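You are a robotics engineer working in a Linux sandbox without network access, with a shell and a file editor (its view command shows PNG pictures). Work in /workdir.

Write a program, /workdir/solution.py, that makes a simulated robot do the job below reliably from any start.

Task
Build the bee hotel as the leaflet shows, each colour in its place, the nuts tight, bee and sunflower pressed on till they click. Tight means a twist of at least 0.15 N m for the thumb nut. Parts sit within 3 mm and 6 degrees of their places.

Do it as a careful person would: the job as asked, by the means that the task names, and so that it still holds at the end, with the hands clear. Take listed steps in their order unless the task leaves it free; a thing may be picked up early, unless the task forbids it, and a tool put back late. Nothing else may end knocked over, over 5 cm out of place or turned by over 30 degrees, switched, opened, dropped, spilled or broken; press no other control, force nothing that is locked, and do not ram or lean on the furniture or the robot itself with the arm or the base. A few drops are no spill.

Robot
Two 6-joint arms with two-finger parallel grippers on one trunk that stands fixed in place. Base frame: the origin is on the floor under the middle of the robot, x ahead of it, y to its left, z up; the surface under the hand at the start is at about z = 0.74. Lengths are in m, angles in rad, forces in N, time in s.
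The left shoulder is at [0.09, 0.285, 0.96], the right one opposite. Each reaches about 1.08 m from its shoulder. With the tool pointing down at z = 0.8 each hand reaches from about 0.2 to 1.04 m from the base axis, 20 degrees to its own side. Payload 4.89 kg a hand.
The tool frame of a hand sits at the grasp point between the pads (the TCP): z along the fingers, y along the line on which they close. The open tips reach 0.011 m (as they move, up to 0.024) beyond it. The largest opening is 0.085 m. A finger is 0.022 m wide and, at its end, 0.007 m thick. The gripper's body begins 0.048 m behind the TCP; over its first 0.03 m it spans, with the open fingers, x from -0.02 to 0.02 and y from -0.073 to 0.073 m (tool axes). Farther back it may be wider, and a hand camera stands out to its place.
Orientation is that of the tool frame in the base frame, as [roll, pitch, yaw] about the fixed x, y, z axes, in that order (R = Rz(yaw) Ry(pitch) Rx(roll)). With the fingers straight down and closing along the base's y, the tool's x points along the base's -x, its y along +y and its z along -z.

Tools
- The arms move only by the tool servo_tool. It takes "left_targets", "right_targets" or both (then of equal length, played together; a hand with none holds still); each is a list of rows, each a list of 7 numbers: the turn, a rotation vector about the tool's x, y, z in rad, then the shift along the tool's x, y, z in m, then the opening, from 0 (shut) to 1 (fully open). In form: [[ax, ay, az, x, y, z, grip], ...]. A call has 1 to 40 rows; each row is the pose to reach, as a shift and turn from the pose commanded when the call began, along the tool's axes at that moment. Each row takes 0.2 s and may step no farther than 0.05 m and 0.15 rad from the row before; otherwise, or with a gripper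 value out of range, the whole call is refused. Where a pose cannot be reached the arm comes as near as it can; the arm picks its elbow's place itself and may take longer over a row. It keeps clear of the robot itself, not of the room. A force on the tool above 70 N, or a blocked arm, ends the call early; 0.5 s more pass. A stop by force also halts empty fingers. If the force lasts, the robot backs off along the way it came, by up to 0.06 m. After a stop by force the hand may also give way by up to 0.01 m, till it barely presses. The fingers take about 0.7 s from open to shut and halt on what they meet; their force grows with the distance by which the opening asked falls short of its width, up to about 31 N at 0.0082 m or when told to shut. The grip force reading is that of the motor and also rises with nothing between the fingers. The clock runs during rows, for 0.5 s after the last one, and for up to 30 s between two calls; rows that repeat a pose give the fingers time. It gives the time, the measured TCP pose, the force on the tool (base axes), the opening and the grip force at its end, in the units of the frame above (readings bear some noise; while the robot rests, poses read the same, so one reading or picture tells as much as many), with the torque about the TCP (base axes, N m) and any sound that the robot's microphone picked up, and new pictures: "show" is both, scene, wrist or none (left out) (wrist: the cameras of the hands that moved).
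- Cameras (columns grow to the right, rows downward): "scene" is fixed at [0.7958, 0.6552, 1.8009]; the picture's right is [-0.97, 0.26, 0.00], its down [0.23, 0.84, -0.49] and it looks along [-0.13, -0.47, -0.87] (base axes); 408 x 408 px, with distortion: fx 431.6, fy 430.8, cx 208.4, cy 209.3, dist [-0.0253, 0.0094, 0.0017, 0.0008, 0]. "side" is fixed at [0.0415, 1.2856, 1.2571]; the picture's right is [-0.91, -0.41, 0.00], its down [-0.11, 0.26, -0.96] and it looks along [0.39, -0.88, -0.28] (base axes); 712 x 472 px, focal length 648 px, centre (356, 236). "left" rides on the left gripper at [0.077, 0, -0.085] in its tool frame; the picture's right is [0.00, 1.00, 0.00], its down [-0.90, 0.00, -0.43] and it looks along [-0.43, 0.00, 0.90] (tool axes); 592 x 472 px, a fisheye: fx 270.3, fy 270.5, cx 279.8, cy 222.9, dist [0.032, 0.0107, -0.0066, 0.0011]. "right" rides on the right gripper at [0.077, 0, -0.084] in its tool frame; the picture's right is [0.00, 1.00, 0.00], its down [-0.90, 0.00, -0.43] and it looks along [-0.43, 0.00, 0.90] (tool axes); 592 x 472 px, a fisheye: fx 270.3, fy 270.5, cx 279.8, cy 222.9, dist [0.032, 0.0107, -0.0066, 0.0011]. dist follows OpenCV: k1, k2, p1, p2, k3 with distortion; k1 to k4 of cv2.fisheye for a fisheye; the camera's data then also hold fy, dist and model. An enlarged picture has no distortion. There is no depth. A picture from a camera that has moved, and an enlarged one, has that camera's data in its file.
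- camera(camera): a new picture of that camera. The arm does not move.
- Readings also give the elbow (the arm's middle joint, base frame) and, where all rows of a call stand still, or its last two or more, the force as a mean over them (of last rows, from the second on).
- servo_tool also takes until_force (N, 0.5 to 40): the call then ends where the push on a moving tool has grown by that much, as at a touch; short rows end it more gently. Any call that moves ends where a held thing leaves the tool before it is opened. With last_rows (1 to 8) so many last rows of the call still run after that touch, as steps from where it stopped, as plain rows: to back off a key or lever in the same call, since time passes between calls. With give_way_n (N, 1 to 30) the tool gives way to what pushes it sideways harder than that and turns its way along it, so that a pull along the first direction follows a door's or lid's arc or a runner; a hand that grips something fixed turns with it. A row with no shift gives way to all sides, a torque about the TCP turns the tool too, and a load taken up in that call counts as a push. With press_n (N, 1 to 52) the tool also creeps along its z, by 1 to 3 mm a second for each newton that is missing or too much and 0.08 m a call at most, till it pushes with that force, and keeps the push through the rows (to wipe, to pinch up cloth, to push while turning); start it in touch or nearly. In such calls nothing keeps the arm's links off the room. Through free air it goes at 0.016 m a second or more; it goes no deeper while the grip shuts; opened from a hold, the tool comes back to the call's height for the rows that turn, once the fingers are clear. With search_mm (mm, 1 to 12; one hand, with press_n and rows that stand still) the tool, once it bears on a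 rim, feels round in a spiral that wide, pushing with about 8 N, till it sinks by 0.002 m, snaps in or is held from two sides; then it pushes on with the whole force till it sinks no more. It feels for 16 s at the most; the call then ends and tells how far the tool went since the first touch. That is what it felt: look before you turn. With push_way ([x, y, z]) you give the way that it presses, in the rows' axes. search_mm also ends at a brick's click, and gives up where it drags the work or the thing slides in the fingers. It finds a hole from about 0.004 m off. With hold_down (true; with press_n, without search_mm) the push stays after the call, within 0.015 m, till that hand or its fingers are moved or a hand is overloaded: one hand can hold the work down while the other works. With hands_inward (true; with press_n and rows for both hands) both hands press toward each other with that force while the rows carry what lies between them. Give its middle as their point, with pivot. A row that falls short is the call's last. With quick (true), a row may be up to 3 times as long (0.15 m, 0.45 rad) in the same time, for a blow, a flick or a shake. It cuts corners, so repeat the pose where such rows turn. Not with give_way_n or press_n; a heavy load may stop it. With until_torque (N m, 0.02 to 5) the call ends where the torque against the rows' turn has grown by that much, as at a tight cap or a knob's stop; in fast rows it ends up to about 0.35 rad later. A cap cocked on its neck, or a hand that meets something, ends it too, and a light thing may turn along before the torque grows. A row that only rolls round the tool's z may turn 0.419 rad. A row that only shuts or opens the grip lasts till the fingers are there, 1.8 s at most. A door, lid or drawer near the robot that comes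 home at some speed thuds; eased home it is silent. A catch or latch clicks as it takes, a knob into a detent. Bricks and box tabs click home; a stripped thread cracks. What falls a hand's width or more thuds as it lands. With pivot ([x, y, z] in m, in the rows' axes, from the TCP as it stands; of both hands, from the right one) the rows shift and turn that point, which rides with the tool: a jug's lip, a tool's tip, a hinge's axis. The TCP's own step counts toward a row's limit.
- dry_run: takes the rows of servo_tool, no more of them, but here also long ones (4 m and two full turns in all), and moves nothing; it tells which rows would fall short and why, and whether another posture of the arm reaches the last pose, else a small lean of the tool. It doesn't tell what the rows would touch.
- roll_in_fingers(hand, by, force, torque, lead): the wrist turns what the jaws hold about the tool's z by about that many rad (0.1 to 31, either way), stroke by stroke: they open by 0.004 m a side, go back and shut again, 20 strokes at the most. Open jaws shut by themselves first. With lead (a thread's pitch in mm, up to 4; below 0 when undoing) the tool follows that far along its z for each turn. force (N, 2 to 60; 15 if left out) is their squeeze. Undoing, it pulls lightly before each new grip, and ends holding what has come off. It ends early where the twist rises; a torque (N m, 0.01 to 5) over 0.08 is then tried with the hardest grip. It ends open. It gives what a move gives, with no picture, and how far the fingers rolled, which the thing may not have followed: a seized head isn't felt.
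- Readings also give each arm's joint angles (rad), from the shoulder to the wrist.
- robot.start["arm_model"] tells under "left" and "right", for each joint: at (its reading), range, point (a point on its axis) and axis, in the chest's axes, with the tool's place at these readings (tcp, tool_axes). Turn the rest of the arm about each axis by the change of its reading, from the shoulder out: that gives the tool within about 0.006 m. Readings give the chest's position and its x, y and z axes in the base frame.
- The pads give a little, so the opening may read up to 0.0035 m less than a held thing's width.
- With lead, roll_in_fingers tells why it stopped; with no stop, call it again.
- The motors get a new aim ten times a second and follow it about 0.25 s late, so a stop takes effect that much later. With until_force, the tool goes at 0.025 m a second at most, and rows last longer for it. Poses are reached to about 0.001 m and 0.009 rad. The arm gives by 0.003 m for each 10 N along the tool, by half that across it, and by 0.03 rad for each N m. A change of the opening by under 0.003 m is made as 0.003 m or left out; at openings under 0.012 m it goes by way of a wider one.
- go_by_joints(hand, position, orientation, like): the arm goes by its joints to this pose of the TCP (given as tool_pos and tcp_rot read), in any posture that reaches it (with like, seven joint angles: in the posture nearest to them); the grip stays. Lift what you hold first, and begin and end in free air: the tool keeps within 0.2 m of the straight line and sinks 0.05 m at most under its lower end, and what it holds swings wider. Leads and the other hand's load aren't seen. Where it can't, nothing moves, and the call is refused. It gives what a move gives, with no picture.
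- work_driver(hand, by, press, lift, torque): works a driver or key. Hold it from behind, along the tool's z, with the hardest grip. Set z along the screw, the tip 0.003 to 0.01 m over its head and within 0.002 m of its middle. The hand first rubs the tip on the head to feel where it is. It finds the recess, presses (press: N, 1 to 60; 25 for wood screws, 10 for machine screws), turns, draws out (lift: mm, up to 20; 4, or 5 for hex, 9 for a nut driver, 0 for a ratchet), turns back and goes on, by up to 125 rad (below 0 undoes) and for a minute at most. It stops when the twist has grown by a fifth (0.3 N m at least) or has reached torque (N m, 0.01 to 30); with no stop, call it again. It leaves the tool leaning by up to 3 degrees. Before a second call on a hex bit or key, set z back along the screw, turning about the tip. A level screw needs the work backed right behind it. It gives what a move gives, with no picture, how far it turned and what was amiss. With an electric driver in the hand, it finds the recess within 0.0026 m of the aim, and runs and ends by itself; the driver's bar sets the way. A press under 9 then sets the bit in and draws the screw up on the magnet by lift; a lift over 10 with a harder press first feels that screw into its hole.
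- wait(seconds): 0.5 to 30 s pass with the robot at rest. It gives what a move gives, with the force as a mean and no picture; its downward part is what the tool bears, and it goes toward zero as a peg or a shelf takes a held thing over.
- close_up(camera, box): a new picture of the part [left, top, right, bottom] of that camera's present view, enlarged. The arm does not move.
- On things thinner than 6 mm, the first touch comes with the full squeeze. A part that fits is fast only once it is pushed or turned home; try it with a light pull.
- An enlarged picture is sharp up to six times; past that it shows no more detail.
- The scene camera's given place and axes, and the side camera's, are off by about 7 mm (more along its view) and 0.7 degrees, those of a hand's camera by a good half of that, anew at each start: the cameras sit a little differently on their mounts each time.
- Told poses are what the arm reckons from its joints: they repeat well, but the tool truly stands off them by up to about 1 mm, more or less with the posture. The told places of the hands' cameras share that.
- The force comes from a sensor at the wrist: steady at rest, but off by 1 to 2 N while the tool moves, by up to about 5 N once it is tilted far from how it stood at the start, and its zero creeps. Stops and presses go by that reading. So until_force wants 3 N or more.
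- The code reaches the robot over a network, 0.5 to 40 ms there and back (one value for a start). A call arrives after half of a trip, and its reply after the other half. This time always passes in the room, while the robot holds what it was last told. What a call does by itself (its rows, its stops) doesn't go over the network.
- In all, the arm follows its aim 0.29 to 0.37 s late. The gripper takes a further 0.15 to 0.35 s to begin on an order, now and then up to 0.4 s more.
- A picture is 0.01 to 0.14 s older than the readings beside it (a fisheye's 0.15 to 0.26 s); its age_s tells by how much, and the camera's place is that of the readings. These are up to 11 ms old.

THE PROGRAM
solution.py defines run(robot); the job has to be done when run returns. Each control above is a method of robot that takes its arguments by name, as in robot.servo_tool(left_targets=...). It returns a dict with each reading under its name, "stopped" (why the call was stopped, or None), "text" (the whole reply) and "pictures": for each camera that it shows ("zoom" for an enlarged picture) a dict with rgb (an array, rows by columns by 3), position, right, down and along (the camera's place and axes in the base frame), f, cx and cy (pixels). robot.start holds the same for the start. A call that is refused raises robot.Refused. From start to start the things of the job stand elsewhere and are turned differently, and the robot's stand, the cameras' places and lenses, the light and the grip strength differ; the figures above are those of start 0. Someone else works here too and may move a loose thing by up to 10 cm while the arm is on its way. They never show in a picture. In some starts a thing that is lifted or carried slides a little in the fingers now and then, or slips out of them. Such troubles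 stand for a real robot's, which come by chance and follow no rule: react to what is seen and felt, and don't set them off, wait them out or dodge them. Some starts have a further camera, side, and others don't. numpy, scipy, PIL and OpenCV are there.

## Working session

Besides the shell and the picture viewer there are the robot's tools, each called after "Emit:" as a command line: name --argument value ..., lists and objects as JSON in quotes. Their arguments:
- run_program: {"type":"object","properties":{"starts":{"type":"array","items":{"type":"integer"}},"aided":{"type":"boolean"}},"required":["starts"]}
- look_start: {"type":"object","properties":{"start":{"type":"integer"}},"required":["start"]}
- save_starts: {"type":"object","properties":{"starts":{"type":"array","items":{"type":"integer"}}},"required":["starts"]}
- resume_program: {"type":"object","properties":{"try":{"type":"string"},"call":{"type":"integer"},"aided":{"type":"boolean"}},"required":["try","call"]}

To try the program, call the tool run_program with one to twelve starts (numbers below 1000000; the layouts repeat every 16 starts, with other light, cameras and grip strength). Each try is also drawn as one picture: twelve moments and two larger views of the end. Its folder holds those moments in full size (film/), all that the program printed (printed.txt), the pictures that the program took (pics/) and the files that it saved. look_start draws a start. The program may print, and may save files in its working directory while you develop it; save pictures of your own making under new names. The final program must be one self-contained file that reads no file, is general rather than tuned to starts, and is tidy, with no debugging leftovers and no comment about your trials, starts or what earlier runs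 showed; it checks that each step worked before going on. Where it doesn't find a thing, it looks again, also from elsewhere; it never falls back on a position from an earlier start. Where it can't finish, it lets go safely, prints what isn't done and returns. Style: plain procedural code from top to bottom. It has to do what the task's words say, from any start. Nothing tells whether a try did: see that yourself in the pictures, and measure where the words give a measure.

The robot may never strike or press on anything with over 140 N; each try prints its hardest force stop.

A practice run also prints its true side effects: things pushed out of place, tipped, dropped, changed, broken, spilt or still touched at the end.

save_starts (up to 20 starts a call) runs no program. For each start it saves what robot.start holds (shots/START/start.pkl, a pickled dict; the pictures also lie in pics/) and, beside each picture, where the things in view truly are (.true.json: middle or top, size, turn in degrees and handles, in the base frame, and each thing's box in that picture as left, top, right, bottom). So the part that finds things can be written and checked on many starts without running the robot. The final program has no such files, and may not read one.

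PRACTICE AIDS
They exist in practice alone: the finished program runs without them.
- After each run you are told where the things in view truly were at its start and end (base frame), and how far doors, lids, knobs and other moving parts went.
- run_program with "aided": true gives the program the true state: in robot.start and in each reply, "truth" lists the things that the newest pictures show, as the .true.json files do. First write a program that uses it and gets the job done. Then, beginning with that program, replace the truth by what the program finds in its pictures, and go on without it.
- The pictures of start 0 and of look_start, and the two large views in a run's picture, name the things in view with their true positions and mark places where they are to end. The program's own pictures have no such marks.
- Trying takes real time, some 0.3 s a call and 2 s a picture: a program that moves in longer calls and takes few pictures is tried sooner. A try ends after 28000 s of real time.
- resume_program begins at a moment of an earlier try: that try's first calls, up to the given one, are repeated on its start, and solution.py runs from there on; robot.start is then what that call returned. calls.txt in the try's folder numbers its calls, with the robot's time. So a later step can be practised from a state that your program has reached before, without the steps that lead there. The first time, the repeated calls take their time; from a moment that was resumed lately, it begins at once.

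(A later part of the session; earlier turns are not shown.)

```bash
cd /workdir/dev; cat src/40_plan.py src/45_leaflet.py src/50_look.py
```

```text
# ---------------------------------------------------------------- planning a grasp

# width: between the pads.  top, tips: heights of the part and of the fingertips on it.  spare: extra opening.
# seats: frames on the part whose y the fingers close along.  turns: that leave the part looking the same.
ALL_ROUND = np.radians(range(0, 360, 15))
ANY_SIDE = [frame(yaw=a) for a in ALL_ROUND]
BOTH_WAYS = [frame(), frame(yaw=np.pi)]
GRIPS = {
    'cane': dict(width=23.6, top=55.0, tips=39.0, spare=14, seats=ANY_SIDE, turns=ALL_ROUND),
    'slat': dict(width=10.0, top=66.0, tips=46.0, spare=11, seats=BOTH_WAYS, turns=[0]),
    'rim': dict(width=32.0, top=9.0, tips=1.8, spare=14, turns=[0],
                seats=[frame(*polar(62, a), 0, np.radians(a + b)) for a in range(0, 360, 60) for b in (90, -90)]),
    'nut': dict(width=25.8, top=14.0, tips=4.5, spare=12, seats=ANY_SIDE, turns=ALL_ROUND),
    'sunflower': dict(width=15.0, top=15.5, tips=5.5, spare=12, seats=ANY_SIDE, turns=np.radians(range(0, 360, 36))),
    'bee': dict(width=18.0, top=15.0, tips=2.0, spare=12, seats=BOTH_WAYS, turns=[0]),
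    'board': dict(width=6.0, top=90.0, tips=62.0, spare=20, turns=[0],
                  seats=[frame(*stud) @ side for stud in STUDS for side in ANY_SIDE[::2]]),
}
TILTS = (0.0, 0.15, -0.15, 0.3, -0.3, 0.45, -0.45, 0.6, -0.6, 0.75, -0.75)
MOST_TILT = 0.85
HOVER = 55.0                 # the fingertips' height over a part while the camera looks at it
LETTING_GO = 7.0             # how much wider than the part the fingers open to leave it


def grasp_at(kind, seat, tilt):
    """The tool's pose in the part's frame, with the lowest corner of a pad at the height meant for the tips."""
    grip = GRIPS[kind]
    pivot = grip['tips'] + 6 * np.cos(tilt) + 11 * abs(np.sin(tilt))
    return seat @ frame(z=pivot) @ pointing_down(0, tilt) @ frame(z=6 - fingertip_reach(grip['width']))


def depth_of(thing):
    """How far down a part's sides the fingers reach."""
    return GRIPS[thing['kind']]['top'] - GRIPS[thing['kind']]['tips']


def release_height(thing):
    """Green canes go between others, so the fingers stay above those and let them slide the last bit."""
    return 56.8 - GRIPS['cane']['tips'] if thing['colour'] == 'green' else 0.0


def cost_at(hand, tool, opening, points, rise):
    """How awkward a pose, and the way up from it, is: infinite where it is out of reach or too tight."""
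    if not (reaches(hand, tool, 3) and reaches(hand, raised(tool, rise), 3)):
        return np.inf
    gap = clearance(hand, tool, gripper_boxes(opening), points)
    _, stretch, roll, _ = posture(hand, tool)
    if gap < 1.0:
        return np.inf
    return 10 / gap + (roll / 3) ** 4 + (stretch / LONGEST_STRETCH) ** 30


def share_unseen(thing, tool):
    """The share of a part's top that other things hide from the camera just before the grasp."""
    points = points_of([thing])
    points = points[points[:, 2] > points[:, 2].max() - 8][::4]
    eye = carried(raised(tool, depth_of(thing) + 6), CAMERA_PLACE)
    unseen = np.zeros(len(points), bool)
    for other in resting_things():
        if other is not thing and norm(pose_of(other)[:2, 3] - eye[:2]) < 260:
            unseen |= hidden(points, eye, pose_of(other), SHAPES[other['kind']]['bodies'], 1.0)
    return unseen.mean()


def cheapest_plan(thing, targets, tilts):
    """The best hand and grasp to bring a part to one of the target poses, and the turn that it gets there."""
    kind, grip, start = thing['kind'], GRIPS[thing['kind']], pose_of(thing)
    points = points_of([other for other in resting_things() if other is not thing])
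    middle = first('board')['pose'][:3, 3]
    best = dict(cost=np.inf)
    for tilt in tilts:
        for hand in HANDS:
            known = {}
            for seat in grip['seats']:
                grasp = grasp_at(kind, seat, tilt)
                taking = 8 * abs(tilt)
                if taking < best['cost']:
                    taking += cost_at(hand, start @ grasp, grip['width'] + grip['spare'], points, CARRY_HEIGHT)
                if taking < best['cost']:
                    taking += 8 * share_unseen(thing, start @ grasp)
                for target in targets if taking < best['cost'] else ():
                    for turn in grip['turns']:
                        tool = target @ frame(yaw=turn) @ grasp
                        key = tuple(tool.round(3).ravel() + 0.0)
                        if key not in known:
                            offset = tool[:2, 3] - middle[:2]
                            known[key] = 0.3 * (1 - offset @ tool[:2, 0] / max(30, norm(offset))) + cost_at(
                                hand, raised(tool, release_height(thing)), grip['width'] + LETTING_GO, points,
                                table_height[hand] + CARRY_HEIGHT - target[2, 3])
                        if taking + known[key] < best['cost']:
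                            best = dict(cost=taking + known[key], hand=hand, thing=thing, seat=seat,
                                        grasp=grasp, width=grip['width'], turn=turn)
                            best['tilt'] = tilt  # dev
    return best


def free_spots(thing):
    """Poses on the table, within easy reach of both hands if possible, with room all round."""
    points = points_of([other for other in resting_things() if other is not thing])[::3, :2]
    table = first('table')['pose']
    size = norm(points_of([new_thing(thing['kind'])])[:, :2], axis=1).max()
    spots = []
    for x in np.arange(-400 + size + 50, 200, 25) + table[0, 3]:
        for y in np.arange(-400, 401, 25):
            room = norm(points - [x, y], axis=1).min() - size
            farthest = max(norm(state['shoulder'][:2] - [x, y]) for state in hands.values())
            if room > 25 and x > 380:
                spots.append((min(room, 80) - max(0.0, farthest - 820), x, y))
    return [frame(x, y, table[2, 3], yaw_of(pose_of(thing))) for _, x, y in sorted(spots, reverse=True)[:3]]


def plan_for(parts, place):
    """Chooses one of the like parts, and a plan that fits it or else first sets it down within better reach."""
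    tilts = TILTS[:1] if parts[0]['kind'] == 'nut' else TILTS[:7]
    plans = []
    for thing in sorted(parts, key=lambda part: pose_of(part)[0, 3]):
        plans.append(dict(cheapest_plan(thing, [first('board')['pose'] @ place], tilts), direct=True))
        if plans[-1]['cost'] < 6:
            return plans[-1]
    for thing in parts if min(plan['cost'] for plan in plans) > 12 else ():
        relay = cheapest_plan(thing, free_spots(thing), TILTS)
        plans.append(dict(relay, cost=relay['cost'] + 8 + 100 * thing['moves'], direct=False))
    best = min(plans, key=lambda plan: plan['cost'])
    if best['cost'] > 300:
        raise Trouble(f'no hand can bring a {name_of(parts[0])} to its place')
    return best


# ---------------------------------------------------------------- what the leaflet shows

CANE_FLOOR, GROOVE_FLOOR = 16.0, 6.0
RIM_SEAT = GROOVE_FLOOR + 66
RIM_TOP = RIM_SEAT + 9

# In the leaflet's order: the kind and colour of each part, and its place in the board's frame.
STEPS = (
    [('cane', 'brown', frame(0, 0, CANE_FLOOR))]
    + [('cane', colour, frame(*polar(29, first_angle + a), CANE_FLOOR))
       for colour, first_angle in (('beige', 0), ('green', 60)) for a in (0, 120, 240)]
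    + [('slat', colour, frame(*polar(65.5, first_angle + a), GROOVE_FLOOR, np.radians(first_angle + a + 90)))
       for colour, first_angle in (('yellow', 0), ('white', 60)) for a in (0, 120, 240)]
    + [('rim', None, frame(0, 0, RIM_SEAT))]
    + [('nut', None, frame(*stud, RIM_TOP)) for stud in STUDS]
    + [('sunflower', None, frame(*PEGS[1], RIM_TOP)), ('bee', None, frame(*PEGS[0], RIM_TOP))])


# ---------------------------------------------------------------- looking

def wide_picture(hand, reply):
    return prepare(reply['pictures'][hand], hand, tool_of(hand), hands[hand]['opening'], load_of(hands[hand]))


def zoom(hand, points):
    """An enlarged picture of these points."""
    lens = hands[hand]['lens']
    pixels = project(dict(lens, told=tool_of(hand) @ inv(lens['tool']) @ lens['told']), points)
    size = np.array(lens['rgb'].shape[1::-1])
    side = np.clip(np.ptp(pixels, axis=0).max() + 12, 96, 400)
    corner = np.clip((pixels.min(0) + pixels.max(0) - side) / 2, 0, size - side - 1)
    reply = call('close_up', camera=hand, box=[int(v) for v in (*corner, *(corner + side))])
    return prepare(reply['pictures']['zoom'], hand, tool_of(hand), hands[hand]['opening'])


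def surroundings(thing, margin):
    points = points_of([thing])[::5]
    return np.vstack([points + [x, y, 0] for x in (-margin, margin) for y in (-margin, margin)])


def survey_pictures():
    """Pictures of the whole table, taken from somewhat different places each time."""
    link['surveys'] += 1
    shift = polar(35 * (link['surveys'] > 1), 130 * link['surveys'])
    pics = []
    for hand, ys in (('left', (370, 90)), ('right', (-170, -450))):
        stops = [(x, y) for y, xs in zip(ys, ((480, 650, 810), (810, 650, 480))) for x in xs]
        for x, y in stops if hand == 'right' else stops[::-1]:
            goal = frame(x + shift[0], y + shift[1], 1065) @ pointing_down(0, 0.25 if x > 800 else 0)
            while not reaches(hand, goal, 5):
                goal = frame(x=-10) @ goal
            travel(hand, goal, None if load_of(hands[hand]) else FULL_OPENING)
            pics.append(wide_picture(hand, call('camera', camera=hand)))
    return pics


# For a search of the table: the size of a cell, the turns to try in degrees, and the least score.
SEARCHES = {
    'table': (10, [0], 0.4), 'leaflet': (5, range(-12, 13, 2), 0.4), 'board': (4, range(0, 360, 6), 0.3),
    'rack': (3, range(-180, 0, 5), 0.3), 'rim': (2, range(0, 60, 6), 0.45), 'slat': (2, range(0, 180, 6), 0.5),
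    'cane': (2, [0], 0.33), 'sunflower': (2, [0], 0.45), 'nut': (2, [0], 0.42), 'bee': (2, range(0, 360, 20), 0.25)}

# What lies on the table, the largest first: kind, colour and how many.
KIT = (('rim', None, 1), ('rack', 'yellow', 1), ('rack', 'white', 1), ('slat', 'yellow', 3), ('slat', 'white', 3),
       ('cane', 'green', 3), ('cane', 'brown', 1), ('cane', 'beige', 3), ('sunflower', None, 1), ('nut', None, 3),
       ('bee', None, 1))


def table_area():
    x, y = first('table')['pose'][:2, 3]
    return x - 370, x + 340, y - 620, y + 620


def find(pics, thing, area, turns=None, avoid=()):
    """Searches the area for a thing, and tells whether it is there; turns count from its known one."""
    cell, all_turns, least = SEARCHES[thing['kind']]
    yaws = np.radians(all_turns) if turns is None else yaw_of(thing['pose']) + np.radians(turns)
    score, pose = match(pics, thing, area, cell, yaws, avoid=avoid)
    print('  find', name_of(thing), round(score, 2), pose[:2, 3].round(), np.degrees(yaw_of(pose)).round())  # dev
    if score > least:
        thing['pose'] = pose
    return score > least


def find_furniture(pics):
    for kind in ('table', 'leaflet', 'board'):
        thing = first(kind) or new_thing(kind)
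        if not find(pics, thing, (550, 1000, -350, 200) if kind == 'table' else table_area()):
            raise Trouble(f'the {kind} was not found')
        things[:] = others_than(thing) + [thing]


def check_places(pics):
    """Follows the board and the racks, and forgets the parts that are no longer where they were."""
    for thing in list(things):
        if thing['kind'] in ('board', 'rack'):
            find(pics, thing, around(thing['pose'], 130), range(-45, 46, 3))
        elif thing['tries'] > 1 or thing['kind'] in GRIPS and thing['holder'] is None and (
                thing['fallen'] or not find(pics, thing, around(thing['pose'], 6), [0])):
            forget(thing)


def find_parts(pics, untouched=False):
    """Searches the table for the things that are missing; once the work has begun, they may lie any way up."""
    check_places(pics)
    for kind, colour, count in KIT:
        for _ in range(count - len(all_like(kind, colour))):
            thing = new_thing(kind, colour)
            new = [thing] + [new_thing('slat', colour, slot, thing) for slot in RACK_SLOTS if kind == 'rack']
            standing = [other for other in things if other['holder'] is None]
            things.extend(new)
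            if not (find(pics, thing, table_area(), avoid=standing) if untouched or kind == 'rack'
                    else any(examine(thing, spot) for spot in stray_spots(pics, thing))):
                del things[-len(new):]


def spread_views(hand, point, count):
    """Poses from which a hand's camera sees the point, turned and leaning as differently as the arm allows."""
    points, boxes = points_of(resting_things()), gripper_boxes(FULL_OPENING)
    leans = [(0, 0)] + [polar(lean, bearing) for lean in (0.3, 0.55) for bearing in range(0, 360, 45)]
    poses = [twist([*lean, 0, *point]) @ pointing_down(yaw) @ frame(-25, 0, -185)
             for lean in leans for yaw in np.radians(range(0, 360, 45))]
    poses = [pose for pose in poses if reaches(hand, pose, 12) and clearance(hand, pose, boxes, points) > 30]
    traits = np.array([np.r_[2.5 * pose[:2, 2], pose[:2, 0]] for pose in poses])
    chosen = [0] if poses else []
    while 0 < len(chosen) < min(count, len(poses)):
        chosen.append(norm(traits[:, None] - traits[chosen], axis=2).min(1).argmax())
    return sorted((poses[k] for k in chosen), key=lambda pose: posture(hand, pose)[2])


def calibrate(hand):
    """Finds how a hand's camera sits on its mount, from views of the board."""
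    board, seen = first('board'), []
    for view in spread_views(hand, board['pose'][:3, 3] + 30 * UP, 6):
        travel(hand, view, FULL_OPENING)
        pic = zoom(hand, surroundings(board, 6))
        yaws = yaw_of(board['pose']) + np.radians(range(-6, 7, 2))
        pose = match([pic], board, around(board['pose'], 25), 1.5, yaws)[1]
        pose, share, hits = measure([pic], board, pose, [.03, .03, .05, 8, 8, 15], (5, 4, 3, 2, 1, 0.6))
        print('  view share %.2f hits %d' % (share, hits))  # dev
        if share > 0.55 and hits > 200:
            seen.append(observe(pic, board, pose, 0.6))
    if len(seen) < 3:
        raise Trouble(f'the {hand} camera did not see the board well')

    def all_misses(change):
        return np.concatenate([misses(one, board['pose'] @ twist(change[:6]), one['pic']['told'] @ twist(change[6:]))
                               for one in seen])

    change = np.zeros(12)
    for noise in (8, 3, 1):
        change = solve(all_misses, change, [.001, .001, .1, 20, 20, 1, .01, .01, .01, 4, 4, 8], noise)
    print('calibrated', hand, len(seen), change[6:9].round(4), change[9:].round(2), change[:6].round(3), np.median(abs(all_misses(change))).round(3))  # dev
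    if np.median(abs(all_misses(change))) > 0.5:
        raise Trouble('the views of the board do not agree')
    camera_error[hand] = twist(change[6:])
    board['pose'] = board['pose'] @ twist(change[:6])
    table_height[hand] = board['pose'][2, 3]


# The turns, in degrees from the known one, that are tried when a part is looked at closely.
CLOSE_TURNS = {'cane': [0], 'nut': [0], 'slat': range(-6, 7, 2), 'board': range(-6, 7, 2),
               'sunflower': range(-18, 18, 4), 'bee': range(0, 360, 8),
               'rim': [a + b for a in range(0, 360, 60) for b in range(-6, 7, 3)]}


def locate(hand, thing, radius):
    """Measures a resting part that should lie within the radius of its known place."""
    pic = zoom(hand, surroundings(thing, radius))
    known = pose_of(thing)
    base = known[2, 3] - table_height[hand]
    base = RACK_SLOTS[0][2, 3] if thing['holder'] else base if base > 4 else 0.0
    turns = np.radians(CLOSE_TURNS[thing['kind']])
    turning = len(turns) > 1
    score, pose = match([pic], thing, around(known, radius), 1.0, yaw_of(known) + turns, base)
    guesses = [pose, frame(*known[:2, 3], pose[2, 3], yaw_of(pose))] + [pose @ frame(yaw=np.pi)] * (thing['kind'] == 'bee')
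    spans = [0, 0, 0.06 * turning, 12 if thing['kind'] == 'slat' else 3, 3, 0]
    fits = [measure([pic], thing, search(pic, thing, guess, spans), [0, 0, 0.1 * turning, 2, 2, 0.15]) for guess in guesses]
    pose, share, hits = max(fits, key=lambda one: one[1])
    print('  shares', np.round([one[1] for one in fits], 2), end='')  # dev
    print('  locate', name_of(thing), 'score %.2f share %.2f hits %d' % (score, share, hits), (pose - known)[:3, 3].round(2), np.degrees(wrapped(yaw_of(pose) - yaw_of(known))).round(1))  # dev
    if score < 0.4 or share < 0.5 or hits < 15:
        dev_show(pic, 'locate failed')  # dev
        raise Missing(f'the {name_of(thing)} is not where it was')
    set_pose(thing, pose)
    dev_show(pic, 'locate')  # dev


def measure_stand(hand, stand):
    """Measures where a rack, or the board with all that is fitted to it, stands now."""
    pic = zoom(hand, surroundings(stand, 3))
    pose = search(pic, stand, stand['pose'], [0, 0, 0.15, 12, 12, 0])
    pose, share, hits = measure([pic], stand, pose, [.002, .002, .03, 3, 3, 0.7], (1.5, 1.0, 1.0))
    print('  %s share %%.2f hits %%d' % stand['kind'].replace('board', 'hotel') % (share, hits), (pose - stand['pose'])[:3, 3].round(2), np.degrees(wrapped(yaw_of(pose) - yaw_of(stand['pose']))).round(2), pose[:2, 2].round(4))  # dev
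    if share < 0.66 or hits < 40:
        dev_show(pic, 'hotel failed')  # dev
        raise Missing(f'the {name_of(stand)} is not where it was')
    stand['pose'] = frame(*pose[:3, 3], yaw_of(pose))
    dev_show(pic, 'hotel')  # dev


def measure_in_hand(hand, thing):
    """Measures how a part sits between the pads, where it may have slid or turned."""
    pic = zoom(hand, surroundings(thing, 4))
    axes = tool_of(hand) @ frame(z=fingertip_reach(hands[hand]['opening']) - 6)
    thing['pose'][1, 3] = inv(thing['plan']['grasp'])[1, 3] + (inv(tool_of(hand)) @ pic['told'])[1, 3]
    sag = 0.02 if thing['kind'] == 'rim' else 0.004
    for spans in ([0, 0.15, 0, 6, 1.5, 6], [0, 0.5, 0, 14, 0.8, 14]):
        pose = search(pic, thing, pose_of(thing), spans, axes)
        pose, share, hits = measure([pic], thing, pose, [sag, .03, .006, 1, .5, 1], axes=axes)
        change = inv(axes) @ pose @ inv(pose_of(thing)) @ axes  # dev
        print('  in hand share %.2f hits %d' % (share, hits), change[:3, 3].round(2), Rotation.from_matrix(change[:3, :3]).as_rotvec().round(4))  # dev
        if share > 0.7 and hits > 15:
            set_pose(thing, pose)
            dev_show(pic, 'inhand')  # dev
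            return True
    dev_show(pic, 'inhand failed')  # dev
    return False


def height_over_place(hand, thing):
    """Measures how far a part on the board stands above its place; gives None where it is not seen."""
    pic = zoom(hand, surroundings(thing, 8))
    known = pose_of(thing)
    fits = [measure([pic], thing, search(pic, thing, known, [0, 0, 0, 1.5, 1.5, rise]), [.01, .01, .01, .7, .7, 2])
            for rise in (3, 25)]
    pose, share, hits = max(fits, key=lambda one: one[1])
    print('  fitted share %.2f hits %d' % (share, hits), (inv(known) @ pose)[:3, 3].round(2), np.round([one[1] for one in fits], 2))  # dev
    dev_show(pic, 'fitted')  # dev
    return pose[2, 3] - known[2, 3] if share > 0.6 and hits > 15 else None
```

```bash
cd /workdir/dev; cat src/55_stray.py src/60_handle.py src/65_fallen.py
```

```text
# ---------------------------------------------------------------- finding a part that has gone astray

def colours_of(thing):
    """A thing's colours, the most telling one first."""
    return {'rim': ['teal'], 'nut': ['yellow'], 'sunflower': ['yellow', 'brown'], 'bee': ['yellow', 'black', 'white'],
            'board': ['brown'], 'rack': ['wood']}.get(thing['kind'], [thing['colour']])


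def stray_share(pic, thing, colours):
    """For each pixel over the table, how far it has one of the colours with no known thing to account for that."""
    pieces = [(carried(pose_of(other), one['points']), other['kind'] != 'leaflet' and colours_of(other)[0] not in colours)
              for other in resting_things() if other is not thing for one in SHAPES[other['kind']]['bodies']]
    table_top = carried(first('table')['pose'], along(at_height(oblong(-392, 392, -642, 642), 0), 20)[0])
    telling = cv2.fillPoly(np.zeros_like(pic['clear']), [project(pic, table_top).round().astype(np.int32)], 1.0)
    for points, unlike in sorted(pieces, key=lambda piece: piece[0][:, 2].max()):
        cv2.fillConvexPoly(telling, cv2.convexHull(project(pic, points).round().astype(np.int32)), float(unlike))
    share = sum(share_of(pic, colour) for colour in colours).clip(0, 1)
    return share * cv2.erode(telling, np.ones((9, 9))) * pic['clear']


def stray_spots(pics, thing):
    """Up to three points at which the survey shows a part's colour unaccounted for, the likeliest first."""
    x0, x1, y0, y1 = table_area()
    xs, ys, zs = np.arange(x0 - 15, x1 + 15, 3), np.arange(y0 - 15, y1 + 15, 3), (8, 28, 52, 80)
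    shares = [stray_share(pic, thing, colours_of(thing)[:1]) for pic in pics]
    blur = extent_of(thing)[1] / 6
    maps = np.array([cv2.GaussianBlur(plan_view(pics, shares, z, xs, ys), (0, 0), blur) for z in zs])
    spots = []
    while len(spots) < 3 and maps.max() > 0.04:
        k, i, j = np.unravel_index(maps.argmax(), maps.shape)
        spots.append(np.array([xs[i], ys[j], table_height['left'] + zs[k]]))
        print('  stray', name_of(thing), spots[-1].round(), round(maps.max(), 2))  # dev
        maps *= np.hypot(xs[:, None] - xs[i], ys - ys[j]) > 14 * blur
    return spots


def fit_stray(pics, thing, spot):
    """The pose of a part near the spot, any way up, and the share and the number of its edge points found.

    The first guesses are the poses that keep it best within its colours, and its places on the board."""
    middle, radius = extent_of(thing)
    points = points_of([new_thing(thing['kind'])]) - middle
    points = points[np.argsort(-norm(points, axis=1))[:len(points) * 2 // 3:len(points) // 120 + 1]]
    shares = [stray_share(pic, thing, colours_of(thing)) for pic in pics]

    def colour_and_area(placed):
        """For each picture and each set of points: the share that lies within the colours, and a measure of area."""
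        pixels = np.array([project(pic, placed.reshape(-1, 3)).reshape(-1, len(points), 2) for pic in pics])
        spread = pixels - pixels.mean(2, keepdims=True)
        return (np.array([sample(share, at).mean(1) for share, at in zip(shares, pixels)]),
                np.linalg.det(spread.swapaxes(2, 3) @ spread).clip(0) ** 0.5)

    def misfits(turns, shifts):
        placed = points @ turns.inv().as_matrix() + shifts[:, None] + spot
        colour, area = colour_and_area(placed)
        sunk = (table_height[pics[0]['hand']] - 2 - placed[..., 2]).clip(0).mean(1)
        return -(colour ** 4 * area).sum(0) / (1 + sunk)

    guesses = []
    for leans in ((0, 0.3), (0.3, 1.2), (1.2, 1.9)):
        bounds = [(0, 2 * np.pi), leans, (0, 2 * np.pi), (-radius, radius), (-radius, radius), (-45, 45)]
        best = differential_evolution(lambda x: misfits(Rotation.from_euler('ZXZ', x[:3].T), x[3:].T), bounds, popsize=30,
                                      maxiter=150, tol=1e-3, seed=0, polish=False, vectorized=True, updating='deferred').x
        turns = Rotation.from_euler('ZXZ', best[:3]) * Rotation.create_group('O')
        guesses += [twist([*turn.as_rotvec(), *spot + best[3:]]) @ frame(*-middle)
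                    for turn in turns[misfits(turns, best[None, 3:]).argsort()[:8]]]
    guesses += [first('board')['pose'] @ place for kind, colour, place in STEPS
                if (kind, colour) == (thing['kind'], thing['colour'])]
    fits = [measure(pics, thing, guess, [4 / radius] * 3 + [4] * 3, (5, 3, 2, 1.2, 0.8), guess @ frame(*middle))
            for guess in guesses if colour_and_area(carried(guess, points + middle))[0].mean() > 0.15]
    print('  shares', np.round([one[1] for one in fits], 2))  # dev
    DEV['guesses'], DEV['fits'] = guesses, fits  # dev
    return max(fits, key=lambda one: one[1] * min(one[2], 100), default=(None, 0.0, 0))


def examine(thing, spot):
    """Looks at a spot from several sides, tells whether the part is there, and notes how it lies."""
    hand = min(HANDS, key=lambda one: (len(load_of(hands[one])), norm(hands[one]['shoulder'] - spot)))
    radius = extent_of(thing)[1]
    thing['pose'] = np.eye(4)
    pics = []
    for view in spread_views(hand, spot, 5):
        travel(hand, view, FULL_OPENING)
        for stand in [] if pics else resting_things():
            if stand['kind'] in ('board', 'rack') and norm(middle_of(stand) - spot) < 130 + radius:
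                with contextlib.suppress(Missing):
                    measure_stand(hand, stand)
        pics.append(zoom(hand, spot + at_height(oval(radius + 45), 0)))
    pose, share, hits = fit_stray(pics, thing, spot) if len(pics) > 1 else (None, 0.0, 0)
    dev_examined(pics, thing, spot, pose, share, hits)  # dev
    if share < 0.55 or hits < 40:
        return False
    pose = min((pose @ flip for flip in same_ways_up(thing)), key=lean_of)
    thing['fallen'] = lean_of(pose) * radius > 3.5
    thing['pose'] = pose
    if not thing['fallen']:
        yaw = yaw_of(pose)
        thing['pose'] = frame(*middle_of(thing), yaw) @ frame(*-extent_of(thing)[0])
    return True


# ---------------------------------------------------------------- handling a part

def grips(hand, thing):
    return abs(hands[hand]['opening'] - thing['plan']['width'] + 0.4) < 3


def shut_on(plan):
    """Goes the last bit to the grasp, feeling its way, and shuts the fingers."""
    hand, thing = plan['hand'], plan['thing']
    if move(hand, pose_of(thing) @ plan['grasp'], 4.0, until_force=6)['stopped']:
        raise Missing(f'the fingers met something beside the {name_of(thing)}')
    set_opening(hand, 0)
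    print('  shut %.1f' % hands[hand]['opening'], DEV['reply'][hand + '_grip_force'], hands[hand]['force'], (tool_of(hand) - pose_of(thing) @ plan['grasp'])[:3, 3].round(2))  # dev
    if abs(hands[hand]['opening'] - plan['width'] + 0.4) > 3:
        raise Missing(f'the fingers missed the {name_of(thing)}')


def grasp(plan):
    """Looks at a thing from above and again from close by, and shuts the fingers on it."""
    hand, thing = plan['hand'], plan['thing']
    grip, known = GRIPS[thing['kind']], pose_of(thing)
    depth = depth_of(thing)
    thing['tries'] += 1
    print('pick', name_of(thing), hand, plan['tilt'], round(plan['cost'], 1), plan.get('direct'), known[:2, 3].round())  # dev
    travel(hand, raised(known @ plan['grasp'], depth + HOVER), grip['width'] + grip['spare'])
    for height, radius in ((HOVER, 12), (6, 4)):
        if height < HOVER:
            move(hand, raised(pose_of(thing) @ plan['grasp'], depth + height), 5.0)
        locate(hand, thing, radius)
        if abs(wrapped(yaw_of(pose_of(thing)) - yaw_of(known))) > 0.2:
            return False
    shut_on(plan)
    return True


def note_held(plan):
    held = inv(tool_of(plan['hand'])) @ pose_of(plan['thing'])
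    held[1, 3] = inv(plan['grasp'])[1, 3]
    plan['thing'].update(holder=hands[plan['hand']], pose=held, plan=plan, tries=0)


def lift(plan):
    """Takes up the part that the fingers have shut on."""
    hand, thing = plan['hand'], plan['thing']
    note_held(plan)
    if move(hand, raised(tool_of(hand), 20), 5.0)['stopped'] or not grips(hand, thing):
        raise Trouble(f'the {name_of(thing)} did not come up')


def tool_for(thing, pose):
    return pose @ inv(thing['pose'])


def lower(hand, thing, target, mouth, end):
    """Lowers a held part toward the target until it touches, slowly at the mouth and at the end.

    Heights count from the target; it returns the height that the part got to."""
    for stages in ([(mouth + 4, 4.0)], [(max(mouth - 3, end), 1.2), (min(mouth - 3, end + 4), 4.0), (end, 1.2)]):
        height = pose_of(thing)[2, 3] - target[2, 3]
        poses = between(hand, tool_of(hand), tool_for(thing, raised(target, height - 1.2)), 4.0)
        for goal, step in stages:
            if end <= goal < height - 2:
                poses += between(hand, poses[-1], tool_for(thing, raised(target, goal)), step + 0.4)
                height = goal
        reply = play(hand, poses, until_force=5)
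        print('  lowered', bool(reply['stopped']), (pose_of(thing) - target)[:3, 3].round(2), hands[hand]['force'])  # dev
        if reply['stopped']:
            break
    if not grips(hand, thing):
        raise Trouble(f'the {name_of(thing)} slipped out')
    return pose_of(thing)[2, 3] - target[2, 3]


def let_go(hand, thing):
    """Opens the fingers a little and draws them up until they are clear of the part."""
    set_opening(hand, hands[hand]['opening'] + LETTING_GO)
    move(hand, raised(tool_of(hand), depth_of(thing) + 18), 5.0)


def tilt_of(tool):
    return np.pi - lean_of(tool)


def attitude_of(thing):
    """The pose, on level ground, in which a held part is let go: upright, if the hand can tilt that far.

    If it cannot, a tall part is laid down, and a squat one is left to tip the rest of the way."""
    tool, attitude = inv(thing['pose']), np.eye(4)
    if tilt_of(tool) > MOST_TILT + 0.2:
        axis = np.cross(tool[:3, 2], -UP)
        angle = tilt_of(tool) - MOST_TILT * (thing['kind'] not in ('cane', 'slat'))
        attitude = twist([*axis / norm(axis) * angle, 0, 0, 0])
    points = np.vstack([points_of([new_thing(thing['kind'], pose=attitude)]),
                        corners_of(attitude @ tool, gripper_boxes(thing['plan']['width'])[:2]) - UP])
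    return frame(*-carried(attitude, extent_of(thing)[0])[:2], -points[:, 2].min()) @ attitude


def set_down(hand, thing):
    """Puts a held part on a free spot of the table."""
    points, attitude = points_of(resting_things()), attitude_of(thing)
    width = thing['plan']['width'] + LETTING_GO
    spots = [frame(*spot[:2, 3], table_height[hand], turn) @ attitude for spot in free_spots(thing) for turn in ALL_ROUND]
    costs = [cost_at(hand, tool_for(thing, spot), width, points, CARRY_HEIGHT) for spot in spots]
    if min(costs, default=np.inf) == np.inf:
        raise Trouble(f'there is no free spot for the {name_of(thing)}')
    spot = spots[np.argmin(costs)]
    print('set down', name_of(thing), spot[:3, 3].round())  # dev
    travel(hand, tool_for(thing, raised(spot, 70)))
    measure_in_hand(hand, thing)
    if lower(hand, thing, spot, 0, -3) > 4:
        raise Missing('something lies on the spot that was free')
    thing.update(holder=None, pose=spot, moves=thing['moves'] + 1)
    let_go(hand, thing)


def within_reach(board_pose):
    """Whether a hand that points straight down gets over every place on the board."""
    return all(any(posture(hand, frame(*(board_pose @ place)[:2, 3], board_pose[2, 3] + 180) @ pointing_down())[1]
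                   < LONGEST_STRETCH - 6 for hand in HANDS) for _, _, place in STEPS)


def draw_board_nearer():
    """Slides the board by a stud, as little as will bring all its places within reach."""
    board = first('board')
    points = points_of([thing for thing in resting_things() if thing is not board and thing['holder'] is not board])
    shifts = (frame(*polar(length, bearing)) for length in range(10, 150, 5) for bearing in range(120, 241, 10))
    for shift in shifts:
        target = shift @ board['pose']
        if within_reach(frame(x=10) @ target) and cKDTree(points).query(points_of([dict(board, pose=target)]))[0].min() > 15:
            plan = cheapest_plan(board, [target], TILTS)
            if plan['cost'] < np.inf:
                break
    else:
        raise Trouble('the board cannot be brought within reach')
    if grasp(plan):
        print('draw board', shift[:2, 3].round())  # dev
        move(plan['hand'], shift @ tool_of(plan['hand']), 3.0, until_force=15)
        board['pose'] = tool_of(plan['hand']) @ inv(plan['grasp'])
        let_go(plan['hand'], board)
        find_parts(survey_pictures())


# ---------------------------------------------------------------- standing up a part that has fallen

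# Where a part can be pinched, however it lies: a frame on it whose y the fingers close along, and the width there.
SLAT_FACES = [(frame(x, 0, 52) @ way, 10.0) for x in (-20, 0, 20) for way in BOTH_WAYS]
SLAT_EDGES = [(frame(x, 0, 33) @ twist([angle, 0, 0, 0, 0, 0]), 66.0) for x in (-20, 20) for angle in (np.pi / 2, -np.pi / 2)]
PINCHES = {
    'cane': [(frame(z=z) @ side, 23.6) for z in (28, 40) for side in ANY_SIDE],
    'slat': SLAT_FACES + SLAT_EDGES,
    'rim': [(raised(seat, 6), 32.0) for seat in GRIPS['rim']['seats']],
    'nut': [(raised(side, 9), 25.8) for side in ANY_SIDE],
    'sunflower': [(raised(side, 10), 15.0) for side in ANY_SIDE]
    + [(frame(z=3, yaw=np.radians(a + 90)), 37.0) for a in range(0, 360, 36)],
    'bee': [(raised(way, 7), 18.0) for way in BOTH_WAYS] + [(frame(z=6, yaw=np.pi / 2) @ way, 32.0) for way in BOTH_WAYS],
}
PINCH_SPARE = 13.0


def pinch_at(seat, width, angle):
    return seat @ pointing_down(0, angle) @ frame(z=7 - fingertip_reach(width))


def cheapest_pinch(thing):
    """The best way to take a part as it lies; one that lets the same hand stand it up counts as better."""
    points, floor = points_of(resting_things()), points_of([thing])[:, 2].min()
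    points = points[norm(points - middle_of(thing), axis=1) < 450]
    options = []
    for pose in (thing['pose'] @ flip for flip in same_ways_up(thing)):
        for (seat, width), angle in itertools.product(PINCHES[thing['kind']], ALL_ROUND):
            tool = pose @ pinch_at(seat, width, angle)
            rise = max(0.0, floor + 1.5 - corners_of(tool, gripper_boxes(width)[:2])[:, 2].min())
            if tilt_of(tool) < MOST_TILT and rise * np.cos(tilt_of(tool)) < 5:
                grasp = inv(pose) @ raised(tool, rise)
                short = max(0.0, tilt_of(grasp) - MOST_TILT)
                cost = 3 * tilt_of(tool) ** 2 + 3 * tilt_of(grasp) + 30 * short + 8 * abs(tool[2, 1])
                options += [dict(cost=cost, hand=hand, thing=thing, pose=pose, grasp=grasp, width=width) for hand in HANDS]
    best = dict(cost=np.inf)
    for plan in sorted(options, key=lambda one: one['cost']):
        for back in (0, 20, 45):
            if plan['cost'] < best['cost']:
                tool = plan['pose'] @ plan['grasp'] @ frame(z=-back)
                plan['cost'] += cost_at(plan['hand'], tool, plan['width'] + PINCH_SPARE, points, 80)
        best = min(best, plan, key=lambda one: one['cost'])
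    return best


def pinch(plan):
    """Comes at a fallen part along the fingers, after another look, and shuts them on it."""
    hand, thing = plan['hand'], plan['thing']
    thing['pose'] = plan['pose']
    print('pinch', name_of(thing), hand, plan['width'], 'cost %.1f tilt %.2f after %.2f' % (plan['cost'], tilt_of(plan['pose'] @ plan['grasp']), tilt_of(plan['grasp'])))  # dev
    travel(hand, thing['pose'] @ plan['grasp'] @ frame(z=-45), plan['width'] + PINCH_SPARE)
    pic, axes = zoom(hand, surroundings(thing, 8)), frame(*middle_of(thing))
    pose = search(pic, thing, thing['pose'], [0, 0, 0.05, 3, 3, 0], axes)
    pose, share, hits = measure([pic], thing, pose, [0, 0, .02, 1, 1, 0], axes=axes)
    print('  relook share %.2f hits %d' % (share, hits), (pose - thing['pose'])[:3, 3].round(2))  # dev
    dev_show(pic, 'relook')  # dev
    if share < 0.5 and hits > 0:
        raise Missing(f'the fallen {name_of(thing)} is not where it was')
    thing['pose'] = pose
    move(hand, pose @ plan['grasp'] @ frame(z=-38), 3.0)
    shut_on(plan)


def drag_clear(thing):
    """Presses the shut fingertips on a part that is hemmed in, and slides it toward free room."""
    own, points = points_of([thing]), points_of([other for other in resting_things() if other is not thing])
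    in_the_way = cKDTree(points[points[:, 2] > own[:, 2].min() + 3])
    shift = max((np.r_[polar(35, bearing), 0] for bearing in range(0, 360, 15)),
                key=lambda way: sum(in_the_way.query(own + part * way)[0].min() for part in (0.25, 0.5, 1)))
    middle = middle_of(thing)
    top = own[norm(own[:, :2] - middle[:2], axis=1) < 14][:, 2].max()
    tools = [frame(*middle[:2], top + fingertip_reach(0)) @ pointing_down(yaw) for yaw in ALL_ROUND]
    costs = {(hand, k): sum(cost_at(hand, frame(*part * shift) @ tool, 0, points, 80) for part in (0, 0.5, 1))
             for hand in HANDS for k, tool in enumerate(tools) if not load_of(hands[hand])}
    hand, k = min(costs, key=costs.get)
    if costs[hand, k] == np.inf:
        raise Trouble(f'no hand can get at the fallen {name_of(thing)}')
    print('drag', name_of(thing), hand, shift.round())  # dev
    travel(hand, raised(tools[k], 25), 0.0)
    if move(hand, raised(tools[k], -10), 2.0, until_force=4)['stopped']:
        move(hand, frame(*shift) @ tool_of(hand), 3.0, press_n=6)
    move(hand, raised(tool_of(hand), 30), 5.0)
    return middle + shift


def hand_over(giver, thing):
    """Passes a slat that is held by its edges to the other hand, which takes it by its faces."""
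    taker, side = other_hand(giver), 1 if giver == 'left' else -1
    giver_points = np.vstack([body(oblong(*box[:4]), *box[4:])['points'] for box in gripper_boxes(FULL_OPENING)])
    points = points_of(resting_things())
    meeting = raised(free_spots(thing)[0], 150)[:3, 3]
    best = dict(cost=np.inf)
    for flip, (seat, width), tilt, yaw in itertools.product(same_ways_up(thing), SLAT_FACES, TILTS, (0, 0.5, -0.5)):
        held, grasp = thing['pose'] @ flip, pinch_at(seat, width, tilt)
        turn = Rotation.align_vectors([[0, -side, -1], [0, side, -1]], [held[2, :3], grasp[:3, 2]])[0]
        pose = frame(*meeting, yaw) @ twist([*turn.as_rotvec(), 0, 0, 0]) @ frame(*-extent_of(thing)[0])
        cost = abs(tilt) + abs(yaw)
        if cost < best['cost']:
            cost += 5 * cost_at(taker, pose @ grasp, width + 24, carried(pose @ inv(held), giver_points), 0)
        for hand, tool in ((giver, pose @ inv(held)), (taker, pose @ grasp)):
            if cost < best['cost']:
                cost += cost_at(hand, tool, FULL_OPENING, points, 0) + cost_at(hand, tool @ frame(z=-70), 0, points, 0)
        if cost < best['cost']:
            best = dict(cost=cost, hand=taker, thing=thing, pose=pose, held=held, grasp=grasp, width=width)
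            best['note'] = seat[:3, 3], tilt, yaw  # dev
    if best['cost'] == np.inf:
        raise Trouble('the hands find no place to meet')
    print('hand over', round(best['cost'], 1), best['note'], meeting.round())  # dev
    travel(giver, best['pose'] @ inv(best['held']))
    measure_in_hand(giver, thing)
    thing['pose'] = min((thing['pose'] @ flip for flip in same_ways_up(thing)), key=lambda pose: norm(pose - best['held']))
    thing['plan']['grasp'] = inv(thing['pose'])
    hands[taker]['asked'] = best['width'] + 24
    play(taker, way_to(taker, pose_of(thing) @ best['grasp'] @ frame(z=-70)))
    try:
        shut_on(best)
        note_held(best)
    finally:
        empty = taker if load_of(hands[giver]) else giver
        set_opening(empty, hands[empty]['opening'] + 19)
        move(empty, tool_of(empty) @ frame(z=-70), 8.0)


def stand_up_one():
    """Takes a step toward having the fallen parts upright on the table, and looks at what came of it."""
    thing = next((one for one in things if one['fallen'] and one['holder']), None)
    for hand, state in hands.items():
        for other in load_of(state):
            if other is not thing:
                set_down(hand, other)
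    if thing is None:
        fallen = sorted((one for one in things if one['fallen']), key=lambda one: -middle_of(one)[2])
        plan = min((cheapest_pinch(one) for one in fallen), key=lambda one: one['cost'])
        thing = plan.get('thing', fallen[0])
        if plan['cost'] < np.inf:
            pinch(plan)
            lift(plan)
    if thing['holder'] is None:
        spot = drag_clear(thing)
    else:
        if thing['plan']['width'] == SLAT_EDGES[0][1]:
            hand_over(thing['plan']['hand'], thing)
        set_down(thing['plan']['hand'], thing)
        spot = middle_of(thing)
    if not examine(thing, spot):
        forget(thing)
        raise Missing(f'the {name_of(thing)} is not where it was left')
```

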